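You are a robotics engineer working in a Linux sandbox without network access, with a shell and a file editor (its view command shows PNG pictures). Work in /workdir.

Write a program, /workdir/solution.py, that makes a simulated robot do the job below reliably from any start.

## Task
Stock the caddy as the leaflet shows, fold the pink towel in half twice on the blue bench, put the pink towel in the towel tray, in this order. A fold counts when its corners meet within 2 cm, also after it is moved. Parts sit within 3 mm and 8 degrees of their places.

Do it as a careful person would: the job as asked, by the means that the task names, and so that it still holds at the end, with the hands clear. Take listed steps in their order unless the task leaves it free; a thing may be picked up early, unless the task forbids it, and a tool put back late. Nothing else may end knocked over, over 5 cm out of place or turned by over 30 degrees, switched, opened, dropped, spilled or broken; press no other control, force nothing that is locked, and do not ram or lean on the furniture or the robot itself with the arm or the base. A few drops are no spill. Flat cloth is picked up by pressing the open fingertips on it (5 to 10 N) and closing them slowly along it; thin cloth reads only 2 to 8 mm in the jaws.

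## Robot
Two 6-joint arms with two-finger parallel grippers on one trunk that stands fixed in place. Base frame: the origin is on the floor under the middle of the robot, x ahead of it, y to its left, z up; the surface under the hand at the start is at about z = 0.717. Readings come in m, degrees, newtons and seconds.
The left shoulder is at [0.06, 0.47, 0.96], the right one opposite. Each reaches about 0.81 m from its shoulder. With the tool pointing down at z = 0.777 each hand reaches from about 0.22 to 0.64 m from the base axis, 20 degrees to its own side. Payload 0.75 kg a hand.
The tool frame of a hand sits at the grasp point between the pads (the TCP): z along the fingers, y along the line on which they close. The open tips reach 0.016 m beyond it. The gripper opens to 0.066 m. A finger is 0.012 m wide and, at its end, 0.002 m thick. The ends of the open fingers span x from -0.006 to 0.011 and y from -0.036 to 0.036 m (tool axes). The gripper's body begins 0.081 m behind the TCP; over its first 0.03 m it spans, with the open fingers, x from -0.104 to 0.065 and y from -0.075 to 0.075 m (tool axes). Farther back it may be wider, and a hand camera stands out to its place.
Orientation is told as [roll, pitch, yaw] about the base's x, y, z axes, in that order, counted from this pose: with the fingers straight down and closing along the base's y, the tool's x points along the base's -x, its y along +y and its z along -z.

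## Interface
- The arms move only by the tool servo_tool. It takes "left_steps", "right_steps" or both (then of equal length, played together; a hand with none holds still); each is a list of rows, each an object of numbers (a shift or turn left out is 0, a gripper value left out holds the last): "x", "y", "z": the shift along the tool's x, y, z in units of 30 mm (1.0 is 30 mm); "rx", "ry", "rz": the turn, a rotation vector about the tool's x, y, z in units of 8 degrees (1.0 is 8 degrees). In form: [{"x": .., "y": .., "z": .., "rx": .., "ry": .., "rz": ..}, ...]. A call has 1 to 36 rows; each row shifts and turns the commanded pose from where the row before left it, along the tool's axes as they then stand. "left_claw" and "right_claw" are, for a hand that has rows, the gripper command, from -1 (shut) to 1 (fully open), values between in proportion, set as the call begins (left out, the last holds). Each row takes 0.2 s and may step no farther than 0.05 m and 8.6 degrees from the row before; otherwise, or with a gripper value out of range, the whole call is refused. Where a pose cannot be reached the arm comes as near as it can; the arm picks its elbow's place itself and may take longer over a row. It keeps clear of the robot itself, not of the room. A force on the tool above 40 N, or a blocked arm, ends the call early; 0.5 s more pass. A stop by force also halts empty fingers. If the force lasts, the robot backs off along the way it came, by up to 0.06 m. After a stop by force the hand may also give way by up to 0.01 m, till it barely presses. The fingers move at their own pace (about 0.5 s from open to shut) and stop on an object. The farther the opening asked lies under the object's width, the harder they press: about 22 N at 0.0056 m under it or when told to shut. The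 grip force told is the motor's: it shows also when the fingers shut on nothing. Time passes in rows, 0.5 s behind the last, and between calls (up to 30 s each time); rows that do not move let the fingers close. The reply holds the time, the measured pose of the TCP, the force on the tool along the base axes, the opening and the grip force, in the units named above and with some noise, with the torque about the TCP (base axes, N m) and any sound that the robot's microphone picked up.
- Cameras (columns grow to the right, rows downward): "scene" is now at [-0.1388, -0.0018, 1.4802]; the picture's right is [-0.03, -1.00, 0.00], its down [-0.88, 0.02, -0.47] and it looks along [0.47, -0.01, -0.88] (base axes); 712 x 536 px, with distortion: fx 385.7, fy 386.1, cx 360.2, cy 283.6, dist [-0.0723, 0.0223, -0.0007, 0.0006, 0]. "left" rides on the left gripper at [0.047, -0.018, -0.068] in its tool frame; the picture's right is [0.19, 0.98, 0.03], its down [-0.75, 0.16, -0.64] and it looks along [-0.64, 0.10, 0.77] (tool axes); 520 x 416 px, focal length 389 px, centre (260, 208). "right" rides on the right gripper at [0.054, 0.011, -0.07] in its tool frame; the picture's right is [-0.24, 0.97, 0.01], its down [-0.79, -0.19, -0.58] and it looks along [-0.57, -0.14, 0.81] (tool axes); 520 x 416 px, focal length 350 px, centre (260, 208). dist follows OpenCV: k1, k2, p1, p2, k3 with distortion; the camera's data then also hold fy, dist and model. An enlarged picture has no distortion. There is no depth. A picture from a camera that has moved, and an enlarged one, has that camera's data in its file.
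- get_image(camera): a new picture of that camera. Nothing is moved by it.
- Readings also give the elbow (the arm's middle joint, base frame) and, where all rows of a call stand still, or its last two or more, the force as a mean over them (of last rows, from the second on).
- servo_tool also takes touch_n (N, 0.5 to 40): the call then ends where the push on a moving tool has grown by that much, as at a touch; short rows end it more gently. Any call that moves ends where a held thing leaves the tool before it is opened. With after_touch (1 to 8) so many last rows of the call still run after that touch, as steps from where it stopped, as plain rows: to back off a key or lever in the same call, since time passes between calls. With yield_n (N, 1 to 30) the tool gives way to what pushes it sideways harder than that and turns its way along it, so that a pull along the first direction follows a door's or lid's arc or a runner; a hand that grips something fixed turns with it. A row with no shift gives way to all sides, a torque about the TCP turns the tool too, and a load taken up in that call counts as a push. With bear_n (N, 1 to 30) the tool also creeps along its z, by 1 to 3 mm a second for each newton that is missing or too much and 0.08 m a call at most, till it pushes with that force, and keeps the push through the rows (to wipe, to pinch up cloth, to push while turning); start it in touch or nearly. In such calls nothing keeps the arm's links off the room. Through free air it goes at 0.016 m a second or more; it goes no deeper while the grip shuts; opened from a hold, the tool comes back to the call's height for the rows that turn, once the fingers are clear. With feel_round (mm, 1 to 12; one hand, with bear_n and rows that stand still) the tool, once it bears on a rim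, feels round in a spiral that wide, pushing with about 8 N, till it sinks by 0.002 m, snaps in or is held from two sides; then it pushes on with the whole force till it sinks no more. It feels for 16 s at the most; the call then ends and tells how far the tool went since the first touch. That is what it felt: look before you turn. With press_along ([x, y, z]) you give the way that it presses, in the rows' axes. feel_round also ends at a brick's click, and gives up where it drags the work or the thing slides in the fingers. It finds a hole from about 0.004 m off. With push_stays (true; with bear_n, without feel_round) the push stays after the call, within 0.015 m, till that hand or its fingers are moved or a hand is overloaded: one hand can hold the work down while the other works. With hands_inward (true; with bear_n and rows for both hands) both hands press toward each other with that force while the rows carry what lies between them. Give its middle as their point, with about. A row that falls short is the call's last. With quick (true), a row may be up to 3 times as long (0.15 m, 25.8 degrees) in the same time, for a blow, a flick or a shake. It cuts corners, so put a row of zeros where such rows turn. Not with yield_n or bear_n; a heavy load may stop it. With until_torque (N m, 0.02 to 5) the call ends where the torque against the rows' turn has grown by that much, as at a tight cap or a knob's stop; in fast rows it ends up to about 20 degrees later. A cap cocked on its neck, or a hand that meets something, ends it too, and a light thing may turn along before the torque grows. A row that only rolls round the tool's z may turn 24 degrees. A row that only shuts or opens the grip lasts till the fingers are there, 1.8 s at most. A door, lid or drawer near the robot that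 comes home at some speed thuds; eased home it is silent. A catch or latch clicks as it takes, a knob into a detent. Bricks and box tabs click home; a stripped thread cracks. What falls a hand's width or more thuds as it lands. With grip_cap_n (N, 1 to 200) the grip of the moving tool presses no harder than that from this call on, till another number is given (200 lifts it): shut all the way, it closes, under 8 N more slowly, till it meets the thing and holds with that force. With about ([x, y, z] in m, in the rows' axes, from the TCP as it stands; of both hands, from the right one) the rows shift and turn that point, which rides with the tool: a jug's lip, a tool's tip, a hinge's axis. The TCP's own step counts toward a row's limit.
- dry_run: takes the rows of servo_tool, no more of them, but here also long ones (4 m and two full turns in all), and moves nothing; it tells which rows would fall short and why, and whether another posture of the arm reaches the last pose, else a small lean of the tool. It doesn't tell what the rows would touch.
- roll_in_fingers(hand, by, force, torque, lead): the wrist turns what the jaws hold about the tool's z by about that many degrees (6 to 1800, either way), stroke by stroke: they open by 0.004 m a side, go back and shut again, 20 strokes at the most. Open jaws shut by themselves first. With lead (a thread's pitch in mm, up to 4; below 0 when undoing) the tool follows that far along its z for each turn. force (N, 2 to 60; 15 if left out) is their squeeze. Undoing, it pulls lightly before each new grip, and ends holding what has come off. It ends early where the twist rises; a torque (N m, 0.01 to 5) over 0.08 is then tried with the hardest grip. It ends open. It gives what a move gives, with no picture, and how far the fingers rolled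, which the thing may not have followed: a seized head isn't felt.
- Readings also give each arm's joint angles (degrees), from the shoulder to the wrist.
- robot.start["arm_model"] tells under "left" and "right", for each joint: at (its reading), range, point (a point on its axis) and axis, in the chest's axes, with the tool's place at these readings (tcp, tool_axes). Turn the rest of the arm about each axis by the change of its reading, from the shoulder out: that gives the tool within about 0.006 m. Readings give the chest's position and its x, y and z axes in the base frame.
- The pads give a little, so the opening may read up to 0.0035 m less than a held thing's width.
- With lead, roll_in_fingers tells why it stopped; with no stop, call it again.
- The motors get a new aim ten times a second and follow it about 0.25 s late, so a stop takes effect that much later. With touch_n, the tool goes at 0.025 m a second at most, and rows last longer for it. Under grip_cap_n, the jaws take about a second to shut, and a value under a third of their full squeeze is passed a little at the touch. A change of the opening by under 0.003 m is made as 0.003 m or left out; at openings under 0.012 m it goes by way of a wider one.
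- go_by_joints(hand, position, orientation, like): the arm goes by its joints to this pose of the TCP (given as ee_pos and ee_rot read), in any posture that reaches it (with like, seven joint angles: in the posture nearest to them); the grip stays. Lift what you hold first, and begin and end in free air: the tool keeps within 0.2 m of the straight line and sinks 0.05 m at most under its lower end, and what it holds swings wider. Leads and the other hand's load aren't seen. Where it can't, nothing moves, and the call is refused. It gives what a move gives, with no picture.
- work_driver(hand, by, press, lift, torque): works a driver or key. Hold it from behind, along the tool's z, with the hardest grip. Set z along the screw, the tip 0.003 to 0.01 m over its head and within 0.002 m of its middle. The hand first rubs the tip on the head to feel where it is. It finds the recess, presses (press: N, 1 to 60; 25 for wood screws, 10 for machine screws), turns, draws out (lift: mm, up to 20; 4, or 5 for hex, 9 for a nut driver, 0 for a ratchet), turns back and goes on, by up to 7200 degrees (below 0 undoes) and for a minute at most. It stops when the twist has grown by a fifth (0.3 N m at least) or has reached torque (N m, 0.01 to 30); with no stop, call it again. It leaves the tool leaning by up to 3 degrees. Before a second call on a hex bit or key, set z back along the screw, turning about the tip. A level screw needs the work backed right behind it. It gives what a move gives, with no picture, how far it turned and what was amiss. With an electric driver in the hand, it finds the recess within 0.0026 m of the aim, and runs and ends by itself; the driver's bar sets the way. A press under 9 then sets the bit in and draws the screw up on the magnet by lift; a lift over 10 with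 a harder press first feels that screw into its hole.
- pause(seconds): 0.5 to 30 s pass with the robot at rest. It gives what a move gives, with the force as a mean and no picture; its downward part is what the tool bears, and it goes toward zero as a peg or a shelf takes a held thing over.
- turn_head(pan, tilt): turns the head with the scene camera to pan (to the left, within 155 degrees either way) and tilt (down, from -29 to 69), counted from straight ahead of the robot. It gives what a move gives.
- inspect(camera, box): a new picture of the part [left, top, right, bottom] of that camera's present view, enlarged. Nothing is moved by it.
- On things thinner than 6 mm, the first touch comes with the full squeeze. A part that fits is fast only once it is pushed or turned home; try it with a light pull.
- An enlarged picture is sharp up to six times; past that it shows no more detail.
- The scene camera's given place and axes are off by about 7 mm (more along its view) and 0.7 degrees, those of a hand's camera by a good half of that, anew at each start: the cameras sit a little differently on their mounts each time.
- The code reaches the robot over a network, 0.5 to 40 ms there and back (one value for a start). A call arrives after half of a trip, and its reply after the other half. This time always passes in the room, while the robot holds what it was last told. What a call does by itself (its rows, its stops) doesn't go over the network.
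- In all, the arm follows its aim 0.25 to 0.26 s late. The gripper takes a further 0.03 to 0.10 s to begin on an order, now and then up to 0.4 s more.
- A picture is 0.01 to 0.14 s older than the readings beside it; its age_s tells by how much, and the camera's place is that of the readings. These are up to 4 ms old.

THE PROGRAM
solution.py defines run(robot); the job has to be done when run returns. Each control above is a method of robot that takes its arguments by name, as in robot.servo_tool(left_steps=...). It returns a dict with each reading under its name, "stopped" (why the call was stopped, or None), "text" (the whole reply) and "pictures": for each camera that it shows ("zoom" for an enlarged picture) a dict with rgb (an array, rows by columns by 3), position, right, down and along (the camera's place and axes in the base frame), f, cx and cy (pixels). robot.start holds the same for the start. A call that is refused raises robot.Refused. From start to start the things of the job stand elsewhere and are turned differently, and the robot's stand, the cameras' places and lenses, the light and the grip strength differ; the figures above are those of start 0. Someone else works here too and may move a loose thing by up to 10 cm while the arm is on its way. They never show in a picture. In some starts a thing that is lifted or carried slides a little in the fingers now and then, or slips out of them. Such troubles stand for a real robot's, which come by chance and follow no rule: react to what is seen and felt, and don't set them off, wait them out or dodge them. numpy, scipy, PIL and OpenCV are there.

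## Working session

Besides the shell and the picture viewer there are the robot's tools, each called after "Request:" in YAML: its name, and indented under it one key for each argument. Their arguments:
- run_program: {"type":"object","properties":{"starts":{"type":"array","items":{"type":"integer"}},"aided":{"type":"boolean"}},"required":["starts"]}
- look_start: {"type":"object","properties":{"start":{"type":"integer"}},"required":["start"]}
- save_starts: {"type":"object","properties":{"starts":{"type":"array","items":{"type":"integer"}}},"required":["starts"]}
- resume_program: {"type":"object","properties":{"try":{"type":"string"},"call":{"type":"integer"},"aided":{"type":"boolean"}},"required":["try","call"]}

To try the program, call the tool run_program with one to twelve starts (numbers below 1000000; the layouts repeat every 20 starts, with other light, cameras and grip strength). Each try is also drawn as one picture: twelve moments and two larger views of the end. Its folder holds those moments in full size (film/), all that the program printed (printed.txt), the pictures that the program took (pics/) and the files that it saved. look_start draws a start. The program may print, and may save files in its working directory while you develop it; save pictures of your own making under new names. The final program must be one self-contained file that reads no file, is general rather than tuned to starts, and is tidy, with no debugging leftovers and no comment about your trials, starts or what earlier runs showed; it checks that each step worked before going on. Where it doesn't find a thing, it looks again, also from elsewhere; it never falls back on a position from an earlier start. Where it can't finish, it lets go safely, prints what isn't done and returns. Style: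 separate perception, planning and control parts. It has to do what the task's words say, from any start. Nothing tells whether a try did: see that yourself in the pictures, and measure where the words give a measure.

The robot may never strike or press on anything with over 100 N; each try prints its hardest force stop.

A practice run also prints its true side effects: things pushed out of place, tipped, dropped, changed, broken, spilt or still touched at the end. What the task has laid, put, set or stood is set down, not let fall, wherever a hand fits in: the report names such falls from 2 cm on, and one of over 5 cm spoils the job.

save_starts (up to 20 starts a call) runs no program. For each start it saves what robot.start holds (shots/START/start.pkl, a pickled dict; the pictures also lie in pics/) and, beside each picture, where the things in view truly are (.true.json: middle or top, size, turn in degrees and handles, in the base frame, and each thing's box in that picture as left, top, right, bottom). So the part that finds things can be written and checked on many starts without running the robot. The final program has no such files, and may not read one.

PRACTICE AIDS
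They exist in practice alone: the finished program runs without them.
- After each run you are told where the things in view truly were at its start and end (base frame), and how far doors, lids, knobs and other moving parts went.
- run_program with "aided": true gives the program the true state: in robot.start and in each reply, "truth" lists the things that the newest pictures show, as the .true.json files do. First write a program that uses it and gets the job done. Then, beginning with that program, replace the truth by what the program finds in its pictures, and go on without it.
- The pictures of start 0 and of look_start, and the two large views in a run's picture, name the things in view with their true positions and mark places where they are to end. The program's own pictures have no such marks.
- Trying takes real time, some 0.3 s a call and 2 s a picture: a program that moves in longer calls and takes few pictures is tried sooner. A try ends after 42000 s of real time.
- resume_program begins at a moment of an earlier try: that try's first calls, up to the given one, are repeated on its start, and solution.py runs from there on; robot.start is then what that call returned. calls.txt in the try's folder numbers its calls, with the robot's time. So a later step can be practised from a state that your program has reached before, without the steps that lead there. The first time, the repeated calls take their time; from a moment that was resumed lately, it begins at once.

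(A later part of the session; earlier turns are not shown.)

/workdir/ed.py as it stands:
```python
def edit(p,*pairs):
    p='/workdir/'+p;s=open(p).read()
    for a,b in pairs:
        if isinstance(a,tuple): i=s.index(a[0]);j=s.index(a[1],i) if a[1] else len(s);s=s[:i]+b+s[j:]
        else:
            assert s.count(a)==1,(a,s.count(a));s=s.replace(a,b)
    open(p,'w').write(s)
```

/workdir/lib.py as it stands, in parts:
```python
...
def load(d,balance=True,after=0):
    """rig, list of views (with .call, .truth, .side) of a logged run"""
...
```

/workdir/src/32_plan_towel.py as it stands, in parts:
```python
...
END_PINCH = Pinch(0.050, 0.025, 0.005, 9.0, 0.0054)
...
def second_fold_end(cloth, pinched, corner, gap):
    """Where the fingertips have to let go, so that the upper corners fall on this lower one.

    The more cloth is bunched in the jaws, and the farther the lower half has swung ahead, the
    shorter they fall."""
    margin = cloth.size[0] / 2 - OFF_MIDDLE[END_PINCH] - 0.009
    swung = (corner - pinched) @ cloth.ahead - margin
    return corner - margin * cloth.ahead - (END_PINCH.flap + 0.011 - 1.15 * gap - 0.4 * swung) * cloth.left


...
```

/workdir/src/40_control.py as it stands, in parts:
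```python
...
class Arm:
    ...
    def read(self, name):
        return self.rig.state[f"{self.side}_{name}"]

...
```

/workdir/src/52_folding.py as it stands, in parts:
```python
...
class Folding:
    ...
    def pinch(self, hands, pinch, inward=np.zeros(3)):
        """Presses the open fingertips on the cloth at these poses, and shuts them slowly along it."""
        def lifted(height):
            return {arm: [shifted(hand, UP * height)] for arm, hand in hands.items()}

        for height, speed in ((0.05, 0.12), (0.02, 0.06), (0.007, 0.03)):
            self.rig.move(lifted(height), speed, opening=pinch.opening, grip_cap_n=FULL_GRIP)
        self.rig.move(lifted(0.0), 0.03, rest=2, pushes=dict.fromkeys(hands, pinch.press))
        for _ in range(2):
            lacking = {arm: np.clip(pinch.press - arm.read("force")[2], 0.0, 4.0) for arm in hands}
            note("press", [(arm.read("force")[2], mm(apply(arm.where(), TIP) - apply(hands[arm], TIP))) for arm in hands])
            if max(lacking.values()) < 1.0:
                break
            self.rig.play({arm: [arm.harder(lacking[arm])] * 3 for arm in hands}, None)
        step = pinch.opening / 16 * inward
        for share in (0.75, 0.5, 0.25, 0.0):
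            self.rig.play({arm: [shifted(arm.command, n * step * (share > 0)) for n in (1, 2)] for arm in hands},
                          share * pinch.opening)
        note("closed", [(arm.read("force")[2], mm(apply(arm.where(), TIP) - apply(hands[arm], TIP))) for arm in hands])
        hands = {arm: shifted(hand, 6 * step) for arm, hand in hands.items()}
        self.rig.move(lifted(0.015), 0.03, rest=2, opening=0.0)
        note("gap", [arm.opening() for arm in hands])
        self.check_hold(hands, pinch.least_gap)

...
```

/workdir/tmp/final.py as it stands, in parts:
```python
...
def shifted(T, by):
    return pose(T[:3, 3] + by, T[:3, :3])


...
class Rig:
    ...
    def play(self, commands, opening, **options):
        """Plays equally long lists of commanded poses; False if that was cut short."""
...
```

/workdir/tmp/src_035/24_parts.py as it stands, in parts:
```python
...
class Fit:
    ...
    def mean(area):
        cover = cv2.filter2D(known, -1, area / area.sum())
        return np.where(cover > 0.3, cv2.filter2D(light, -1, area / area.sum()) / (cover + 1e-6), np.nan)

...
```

View /tmp/m.png

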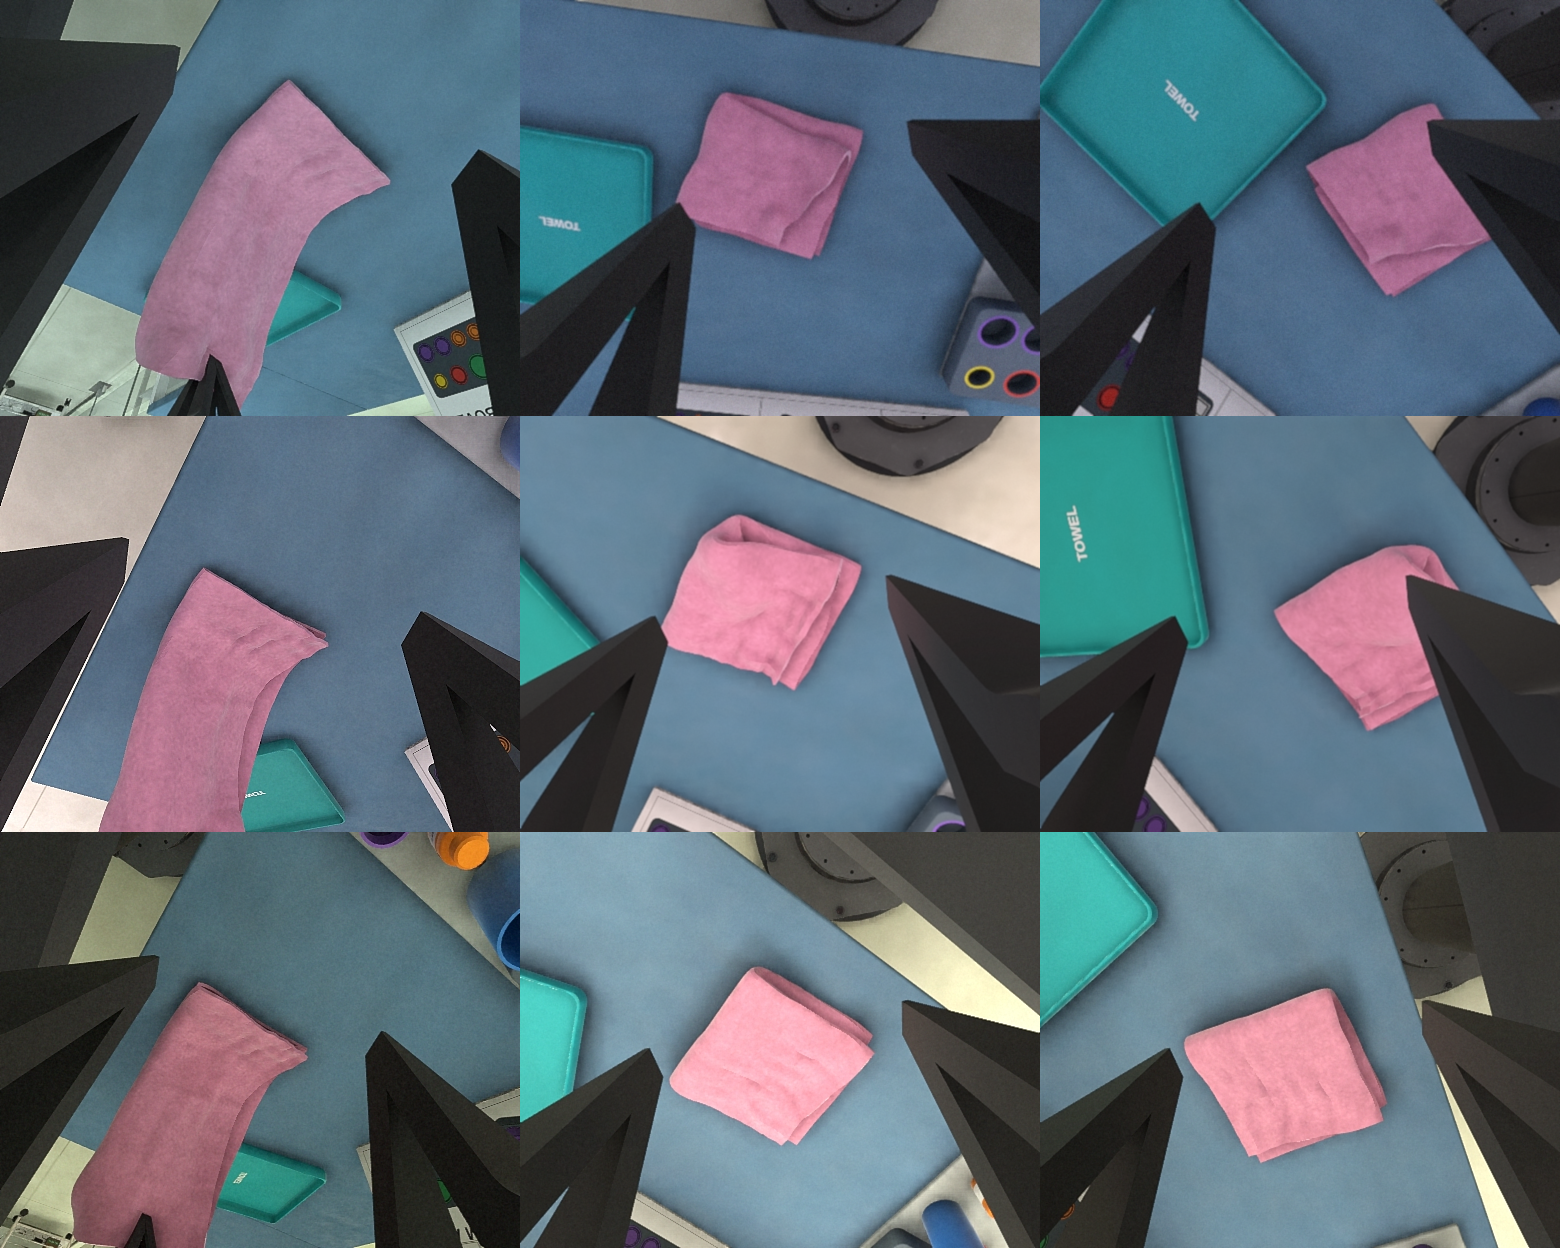

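```bash
cd /workdir && python3 - <<'EOF'
import re,glob
for d in sorted(glob.glob('runs/0[56]*_start*')):
    try:o=open(d+'/out.txt').read()
    except: continue
    if 'FOLD2' not in o or 'FOLD1' not in o: continue
    a=o.rindex('FOLD1');b=o.rindex('FOLD2')
    seg=o[a:b]
    if 'left the tool' in seg:
        print(d[5:],[l[:34] for l in seg.splitlines() if 'left the' in l or 'gap' in l or 'closed' in l], o[b:].splitlines()[0])
EOF
sed -n 1,200p src/40_control.py
```

```text
053_start48 ['[99 186s] !! stopped in row 2 (rig', '[100 192s] closed [(3.7, [1, 12, -', '[101 193s] gap [0.0067]'] FOLD2 ('x', [0, 2, -6], 'y', [12, 17, 12], 'xy', 17, '3d', 24)
053_start59 ['[121 220s] !! stopped in row 2 (ri', '[122 221s] closed [(6.1, [2, 10, 0', '[123 222s] gap [0.0067]'] FOLD2 ('x', [2, 6, 0], 'y', [17, 15, 5], 'xy', 17, '3d', 23)
055_start74 ['[101 179s] !! stopped in row 2 (ri', '[102 185s] closed [(2.2, [2, 14, -', '[103 187s] gap [0.0068]'] FOLD2 ('x', [-3, -6, -11], 'y', [11, 16, 8], 'xy', 17, '3d', 28)
056_start62 ['[116 209s] !! stopped in row 2 (ri', '[117 215s] closed [(2.9, [0, 12, -', '[118 217s] gap [0.0066]'] FOLD2 ('x', [2, -7, -2], 'y', [11, 12, -8], 'xy', 20, '3d', 23)
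065_start57 ['[393 491s] !! stopped in row 2 (ri', '[394 492s] closed [(4.7, [2, 11, -', '[395 494s] gap [0.0077]'] FOLD2 ('x', [-1, 2, 4], 'y', [14, 10, 5], 'xy', 14, '3d', 20)
066_start1001 ['[102 176s] !! stopped in row 2 (ri', '[103 178s] closed [(3.6, [4, 10, -', '[104 179s] gap [0.0057]'] FOLD2 ('x', [-4, -10, -5], 'y', [2, 3, -8], 'xy', 11, '3d', 21)
066_start1004 ['[103 180s] !! stopped in row 2 (ri', '[104 186s] closed [(5.9, [5, 12, -', '[105 188s] gap [0.0069]'] FOLD2 ('x', [-4, -12, -12], 'y', [1, 6, -3], 'xy', 14, '3d', 21)
066_start95 ['[102 179s] !! stopped in row 2 (ri', '[103 180s] closed [(4.1, [3, 13, -', '[104 182s] gap [0.0056]'] FOLD2 ('x', [-1, -16, -14], 'y', [6, 15, 0], 'xy', 22, '3d', 25)
067_start1005 ['[100 177s] !! stopped in row 2 (ri', '[101 183s] closed [(3.3, [1, 13, -', '[102 185s] gap [0.0068]'] FOLD2 ('x', [3, -3, -3], 'y', [-1, -3, -24], 'xy', 24, '3d', 30)
067_start1012 ['[98 177s] !! stopped in row 2 (rig', '[99 182s] closed [(3.7, [3, 13, 0]', '[100 184s] gap [0.0068]'] FOLD2 ('x', [-4, -1, -10], 'y', [9, 0, -41], 'xy', 50, '3d', 51)
# ======================================================================
# Control
# ======================================================================

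# Friction: a joint trails its command by its play, which grows with each metre that the arm
# is stretched out; so does the shoulder's droop.
PLAY = np.radians([0.25, 0.2, 0.4, 0.15, 0.15, 0.15])
PLAY_PER_METRE = np.radians([0.0, 1.0, 0.0, 0.0, 0.0, 0.0])
DROOP_PER_METRE = np.radians([0.0, -1.2, 0.0, 0.0, 0.0, 0.0])
# The share of a joint's miss that is added to its later commands.
LEARNING = np.array([0.6, 0.7, 0.7, 0.4, 0.4, 0.4])
# Newton metres that a joint gives for each radian by which its command leads it.
STIFFNESS = np.array([43.0, 265.0, 227.0, 10.0, 37.0, 10.0])
MOST_ROWS = 36


class Arm:
    """One arm. Poses given to it and by it are true ones, as far as it is calibrated."""

    def __init__(self, rig, side):
        self.rig, self.side = rig, side
        start = rig.robot.start
        chest = pose(start["chest position"],
                     Rotation.from_matrix(np.array(start["chest axes"]).T).as_matrix())
        self.body = Body(Chain(start["arm_model"][side], chest),
                         inverse(self.reading()) @ told_camera(start["pictures"][side]))
        self.command = self.reading()
        self.bias = np.zeros(6)
        self.balance = np.ones(3)

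    def read(self, name):
        return self.rig.state[f"{self.side}_{name}"]

    def reading(self):
        rotation = Rotation.from_euler("xyz", self.read("ee_rot"), degrees=True).as_matrix()
        return pose(self.read("ee_pos"), rotation @ FINGERS_DOWN)

    def joints(self):
        chain = self.body.chain
        return chain.solve(self.reading(), np.radians(self.read("joint angles"))[chain.used])

    def where(self):
        return self.body.tool(self.joints())

    def opening(self):
        return self.read("finger_gap")

    def view_of(self, picture):
        return View(picture, self.body, self.joints(), self.opening(), self.balance)

    def look(self):
        return self.view_of(self.rig.robot.get_image(camera=self.side)["pictures"][self.side])

    def friction(self, T):
        """Each joint's play with the hand at this pose, and the middle of that play."""
        stretch = flat_distance(T[:3, 3], self.body.chain.shoulder)
        return PLAY + PLAY_PER_METRE * stretch, self.bias + DROOP_PER_METRE * stretch

    def give(self, joints):
        """How far the joints' commands lead them for each newton with which the tips push down."""
        tool, J = self.body.chain.forward(joints + self.body.errors[:6], jacobian=True)
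        return J.T @ np.r_[-UP, np.cross(tool[:3, :3] @ TIP, -UP)] / STIFFNESS

    def commands_for(self, path, push=0.0):
        """Commanded poses that take the hand along a path, leading each joint by its play and
        by what it takes to push down with so many newtons."""
        q = self.joints()
        lead = self.body.chain.solve(self.command, q) - q - self.friction(self.command)[1]
        commands = []
        for T in path:
            before, q = q, self.body.joints_for(T, q)
            play, middle = self.friction(T)
            lead = np.clip(np.clip(lead, -play, play) + 5 * (q - before), -play, play)
            commands.append(self.body.chain.forward(q + middle + lead + push * self.give(q)))
        return commands

    def harder(self, newtons):
        """The command with which the tips push down by so many newtons more."""
        q = self.joints()
        return self.body.chain.forward(self.body.chain.solve(self.command, q) + newtons * self.give(q))

    def learn(self, target):
        q = self.joints()
        miss = np.clip(self.body.joints_for(target, q) - q, -0.012, 0.012)
        self.bias = self.bias + LEARNING * miss

    def move(self, *stops, **options):
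        """Goes through the stops in straight lines; False if the move was cut short."""
        return self.rig.move({self: stops}, **options)

    def grip(self, opening, rest=2, **options):
        return self.rig.grip([self], opening, rest, **options)

    def miss(self, target, point):
        """How far a point of the tool is beside its target, and how far above it."""
        error = apply(self.where(), point) - apply(target, point)
        return float(np.hypot(*error[:2])), float(error[2])

    def press(self, target, point):
        """Goes gently down to a target that may be blocked; how far above it the hand stays."""
        self.move(target, speed=0.03, free=False)
        short = self.miss(target, point)[1]
        self.learn(shifted(target, UP * short))
        return short

    def lower(self, target, heights):
        """Comes down over a target in stages, each of which corrects the one before."""
        return all(self.move(shifted(target, UP * height), speed=0.03 + 1.5 * (height - heights[-1]))
                   for height in heights)


def rows_for(A, B, speed):
    swing = 4 * np.linalg.norm(rotvec(A[:3, :3].T @ between(A, B, 0.25)[:3, :3]))
    return max(np.linalg.norm(B[:3, 3] - A[:3, 3]) / (0.2 * speed), swing / np.radians(6.5), 1)


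def trace_paths(ways, speed):
    """For each list of stops the poses, one for each row, along straight lines through them."""
    legs = [list(zip(stops, stops[1:])) for stops in ways]
    counts = np.ceil(np.max([[rows_for(A, B, speed) for A, B in way] for way in legs], 0)).astype(int)
    return [[between(A, B, (k + 1) / rows) for (A, B), rows in zip(way, counts) for k in range(rows)]
            for way in legs]


def row_between(A, B):
    step = inverse(A) @ B
    values = np.r_[step[:3, 3] / 0.03, np.degrees(rotvec(step[:3, :3])) / 8]
    return dict(zip(("x", "y", "z", "rx", "ry", "rz"), map(float, values)))


def rows_needed(A, B):
    step = inverse(A) @ B
    return int(max(np.linalg.norm(step[:3, 3]) / 0.048,
                   np.linalg.norm(rotvec(step[:3, :3])) / np.radians(8.3))) + 1


class Rig:
    """The robot with both arms and its newest readings."""

    def __init__(self, robot):
        self.robot, self.state = robot, robot.start
        self.left, self.right = Arm(self, "left"), Arm(self, "right")

    def move(self, stops, speed=0.17, rest=1, opening=None, pushes=None, free=True, **options):
        """Takes each arm through its stops, all in the same time; False if that was cut short."""
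        arms = list(stops)
        paths = trace_paths([[arm.where(), *stops[arm]] for arm in arms], speed)
        whole = self.play({arm: arm.commands_for(path + path[-1:] * rest, pushes[arm] if pushes else 0.0)
                           for arm, path in zip(arms, paths)}, opening, **options)
        if whole and free and not pushes:
            for arm in arms:
                arm.learn(stops[arm][-1])
        return whole

    def grip(self, arms, opening, rest=2, **options):
        return self.play({arm: [arm.command] * rest for arm in arms}, opening, **options)

    def play(self, commands, opening, **options):
        """Plays equally long lists of commanded poses; False if that was cut short."""
        arms = list(commands)
        steps, last = [], [arm.command for arm in arms]
        for poses in zip(*commands.values()):
            count = max(rows_needed(A, B) for A, B in zip(last, poses))
            steps += [[between(A, B, (k + 1) / count) for A, B in zip(last, poses)]
                      for k in range(count)]
            last = poses
        return all(self._call(arms, steps[first:first + MOST_ROWS], opening, options)
                   for first in range(0, len(steps), MOST_ROWS))

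    def _call(self, arms, steps, opening, options):
        call = dict(options)
        for arm, poses in zip(arms, zip(*steps)):
            call[f"{arm.side}_steps"] = [row_between(A, B)
                                         for A, B in zip((arm.command, *poses), poses)]
            if opening is not None:
                call[f"{arm.side}_claw"] = float(2 * np.clip(opening / FULL_OPENING, 0, 1) - 1)
        try:
            self.state = self.robot.servo_tool(**call)
        except self.robot.Refused as refusal:
            raise Failure(f"a move was refused: {refusal}") from refusal
        whole = not self.state["stopped"] and "out of reach" not in self.state["text"]
        for arm, last in zip(arms, steps[-1]):
            arm.command = last
            if not whole:
                arm.command, arm.bias = arm.reading(), np.zeros(6)
        return whole
```

```bash
cd /workdir && time python3 an47.py 066 067 && python3 an48.py && python3 - <<'EOF'
import pickle,numpy as np
np.set_printoptions(linewidth=200,suppress=True)
D=pickle.load(open('tmp/D.pkl','rb'))
r=lambda v:' '.join('%4d'%round(x) for x in np.ravel(v))
print('name gap margin | hang ob xy | hang it, ot rel tip xyz | tipe-ob xy | pre it ot rel tipe xy| post it ot rel tipe xy | ob moved')
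for d in D:
    print('%-9s %4.1f %3d|'%(d['name'],d['gap'],d['margin']),r(d['hang'][3,:2]),'|',r(d['hang'][1:3]-d['tiph']),'|',r((d['tipe']-d['hang'][3])[:2]),'|',r((d['pre'][1:3]-d['tipe'])[:,:2]),'|',r((d['post'][1:3]-d['tipe'])[:,:2]),'|',r((d['post'][3]-d['hang'][3])[:2]))
EOF
```

```text
22
far err [ 1.7 -1.1] [2.6 3. ]
{'x': (np.float64(66.0), np.float64(4.6)), 'y': (np.float64(45.8), np.float64(8.4)), 'd': (np.float64(11.6), np.float64(8.3))}
dbl         0.1  0.3   0.09 ( 1.50) -0.10 (-2.92)  0.13 ( 3.85)
gap         6.8  1.4   0.11 ( 0.39) -0.21 (-1.28)  0.20 ( 1.20)
lean        3.5  0.3  -0.17 (-3.12)  0.16 ( 5.40) -0.14 (-4.74)
force       9.7  1.2  -0.17 (-0.67) -0.08 (-0.60) -0.22 (-1.53)
margin     70.3  1.1   0.32 ( 1.36) -0.10 (-0.77)  0.26 ( 1.98)
near      -80.9  1.1   0.67 ( 2.81) -0.23 (-1.77)  0.11 ( 0.82)
edge      -22.7  1.2   0.10 ( 0.37) -0.09 (-0.60) -0.02 (-0.17)
edgef     -22.1  1.4   0.33 ( 1.09) -0.23 (-1.40)  0.08 ( 0.45)
width     160.7  2.0  -0.63 (-1.48)  0.50 ( 2.10) -0.28 (-1.18)
length    315.4  3.9   0.11 ( 0.13) -0.28 (-0.59)  0.06 ( 0.12)
yaw        -2.5  4.6  -0.02 (-0.02)  0.06 ( 0.11)  0.14 ( 0.25)
farx       73.2  5.8  -0.19 (-0.15)  0.02 ( 0.03)  0.21 ( 0.29)
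fary      139.9  3.9  -0.06 (-0.07)  0.00 ( 0.01)  0.21 ( 0.45)
tipcx       4.3  1.5   0.32 ( 0.97) -0.07 (-0.38) -0.14 (-0.74)
tipcy      13.7  2.3  -0.05 (-0.10) -0.38 (-1.37)  0.27 ( 0.94)
tipez      26.5  0.9   0.04 ( 0.18)  0.12 ( 1.05) -0.00 (-0.04)
tipex       5.8  7.1   0.10 ( 0.06) -0.38 (-0.44)  0.21 ( 0.25)
tipey      92.8  3.9   0.00 ( 0.00) -0.15 (-0.33)  0.52 ( 1.10)
Tstartx    70.8  1.5   0.53 ( 1.69) -0.05 (-0.29) -0.00 (-0.02)
Tstarty   -14.5  1.6  -0.09 (-0.26)  0.12 ( 0.62) -0.29 (-1.45)
Tlead      18.2  3.0  -0.57 (-0.87)  0.27 ( 0.74) -0.39 (-1.07)
Thangx     58.2  3.9   0.48 ( 0.57)  0.02 ( 0.05) -0.37 (-0.78)
Thangy     -8.9  8.9  -0.03 (-0.01)  0.35 ( 0.33) -0.42 (-0.40)
Thangz     23.9  7.1   0.14 ( 0.09)  0.63 ( 0.74) -0.33 (-0.39)
Tprex      58.4  3.8   0.53 ( 0.64)  0.11 ( 0.25) -0.52 (-1.13)
Tprey      -6.7  5.8  -0.29 (-0.23) -0.20 (-0.29)  0.25 ( 0.36)
x 3.76 1 ('near',) [65.98  2.81]
x 3.53 2 ('near', 'length') [65.98  3.29  0.42]
x 3.44 3 ('near', 'length', 'tipey') [65.98  3.72  0.57 -0.37]
y 7.84 1 ('width',) [45.76  2.1 ]
y 7.83 2 ('farx', 'tipex') [45.76  0.94 -1.01]
y 7.66 3 ('farx', 'tipcy', 'tipex') [45.76  0.73 -1.22 -0.93]
d 8.28 1 ('tipey',) [11.61  1.1 ]
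d 8.09 2 ('force', 'tipey') [11.61 -1.72  1.13]
d 8.07 3 ('force', 'edgef', 'tipey') [11.61 -1.86  1.3   1.23]
name gap margin | hang ob xy | hang it, ot rel tip xyz | tipe-ob xy | pre it ot rel tipe xy| post it ot rel tipe xy | ob moved
066_1001   5.7  69|   74  139 |   63   15   37   59  -31   15 |  -78  -48 |   62   21   60  -32 |   67   57   72   46 |   -1    6
066_1004   6.9  70|   80  135 |   61   11   36   57  -28   19 |  -80  -45 |   61   16   56  -35 |   68   52   68   43 |    0    1
066_53     5.9  71|   74  141 |   67    8   30   58  -33   11 |  -75  -48 |   63   18   64  -27 |   65   51   67   49 |    0    0
066_54     5.9  70|   70  145 |   60   22   39   61  -25   16 |  -75  -48 |   59   21   62  -30 |   66   60   70   47 |    0   -1
066_79     6.0  71|   80  146 |   49   26   41   49  -20   34 |  -69  -47 |   54    9   51  -23 |   61   62   57   54 |    0    1
066_86    10.4  69|   90  131 |   54   -4   44   51  -34   23 |  -76  -34 |   51    4   57  -24 |   62   58   64   40 |    0    0
066_87     6.6  68|   76  141 |   58   19   34   58  -35   16 |  -76  -51 |   50   26   61  -27 |   50   60   59   45 |    0    0
066_89     7.0  70|   77  135 |   61   22   31   57  -31   12 |  -77  -43 |   56   13   61  -30 |   64   58   71   49 |    1    0
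066_90     7.3  70|   88  135 |   51   20   39   55  -22   25 |  -73  -42 |   52   13   53  -32 |   62   55   65   49 |   -1    0
066_95     5.6  71|   73  141 |   61  -20   23   46  -39    7 |  -77  -48 |   63   13   46  -41 |   61   64   63   49 |    0    1
067_1005   6.9  69|   64  140 |   64    8   26   55  -18    8 |  -65  -50 |   59   24   58   -7 |   62   47   62   26 |    0    0
067_1006   6.8  72|   78  140 |   61   23   40   65  -21   24 |  -68  -48 |   67   19   63  -26 |   70   53   72   41 |    0    1
067_1007  11.3  70|   84  142 |   60  -18   32   55  -38   19 |  -64  -41 |   57   -9   53  -35 |   71   44   73   32 |    0    1
067_1008   6.2  70|   71  137 |   62   17   39   62  -26   20 |  -63  -44 |   57    6   58  -33 |   67   64   73   47 |    0   10
067_1011   6.1  69|   74  138 |   56   24   33   65  -26   13 |  -63  -47 |   56   18   65  -27 |   59   53   69   47 |    1    1
067_1012   6.8  72|   82  138 |   51  -25   27   52  -23  -16 |  -67  -38 |   48   18   54  -20 |   66   38   57   -3 |    0    0
067_1016   5.9  69|   72  141 |   63   18   23   59  -28   14 |  -66  -50 |   64   19   63  -27 |   67   43   71   41 |    0    2
067_1017   6.7  67|   71  133 |   56   21   22   58  -26   12 |  -63  -44 |   59   12   58  -32 |   61   39   66   38 |    0    0
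067_1018   6.1  70|   67  140 |   66    7   32   59  -27    9 |  -65  -52 |   63   11   60  -30 |   65   55   67   48 |    0    4
067_1020   6.8  71|   72  139 |   66    9   33   48  -43    8 |  -65  -48 |   63   20   61  -33 |   68   59   73   46 |   -4   10
067_1022   6.0  69|   71  135 |   65   14   33   57  -31   12 |  -69  -52 |   64   20   60  -30 |   64   48   66   45 |   -1    1
067_1023   6.5  70|   78  141 |   63   21   38   55  -30   20 |  -65  -45 |   62   24   57  -29 |   70   55   73   40 |    0    2
real	0m6.573s
user	0m5.352s
sys	0m1.390s
```

```bash
cd /workdir && cat > /tmp/e.py <<'EOF'
from ed import edit
edit('src/32_plan_towel.py',
('OFF_MIDDLE[END_PINCH] - 0.009','OFF_MIDDLE[END_PINCH] - 0.005'),
('END_PINCH.flap + 0.011','END_PINCH.flap + 0.008'))
edit('src/52_folding.py',
('''        step = pinch.opening / 16 * inward
        for share in (0.75, 0.5, 0.25, 0.0):
            self.rig.play({arm: [shifted(arm.command, n * step * (share > 0)) for n in (1, 2)] for arm in hands},
                          share * pinch.opening)
''','''        pressing, step = {arm: arm.command for arm in hands}, pinch.opening / 16 * inward
        for share, steps in ((0.75, (1, 2)), (0.5, (3, 4)), (0.25, (5, 6)), (0.0, (6, 6))):
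            self.rig.play({arm: [shifted(pressing[arm], n * step) for n in steps] for arm in hands},
                          share * pinch.opening)
'''))
EOF
PYTHONPATH=. python3 /tmp/e.py && ./build.sh ex12.py && python3 - <<'EOF'
import re,glob,numpy as np
# outcome against force when closed
R=[]
for d in sorted(glob.glob('runs/0[56]*_start*')):
    try:o=open(d+'/out.txt').read()
    except: continue
    if 'FOLD2' not in o or 'FOLD1' not in o: continue
    a=o.rindex('FOLD1');b=o.rindex('FOLD2');seg=o[a:b]
    try:
        f=eval(re.findall(r'closed (.*)',seg)[-1])[0];g=float(re.findall(r'gap \[(\S+)\]',seg)[-1]);r=eval(o[b+6:].splitlines()[0])
    except Exception as e: continue
    R.append((int(d[5:8]),f[0],f[1][1],g*1e3,r[3][1],r[3][2],r[3][1]-r[3][2],'left the tool' in seg))
R=np.array(R,float)
for k in set(R[:,0]):
    m=R[:,0]==k;R[m,4:7]-=np.median(R[m,4:7],0)
for lo,hi in((0,4),(4,6.2),(6.2,8),(8,10),(10,20)):
    m=(R[:,1]>=lo)&(R[:,1]<hi);print(lo,hi,m.sum(),R[m,3:].mean(0).round(1),R[m,3:7].std(0).round(1))
EOF
```

```text
0 4 6 [ 6.6 -1.6 -8.4  6.4  1. ] [ 0.4  4.5 13.6 11.3]
4 6.2 4 [ 6.7 -1.8  0.1 -0.2  1. ] [0.7 3.6 2.4 4. ]
6.2 8 7 [ 8.8 -0.9 -0.8 -0.1  0. ] [2.8 3.8 1.9 2.7]
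8 10 15 [ 8.  -0.4  0.3 -2.3  0. ] [2.4 6.4 4.7 4.1]
10 20 36 [ 7.5 -0.1 -0.   0.3  0. ] [1.9 5.3 4.5 5.3]
```

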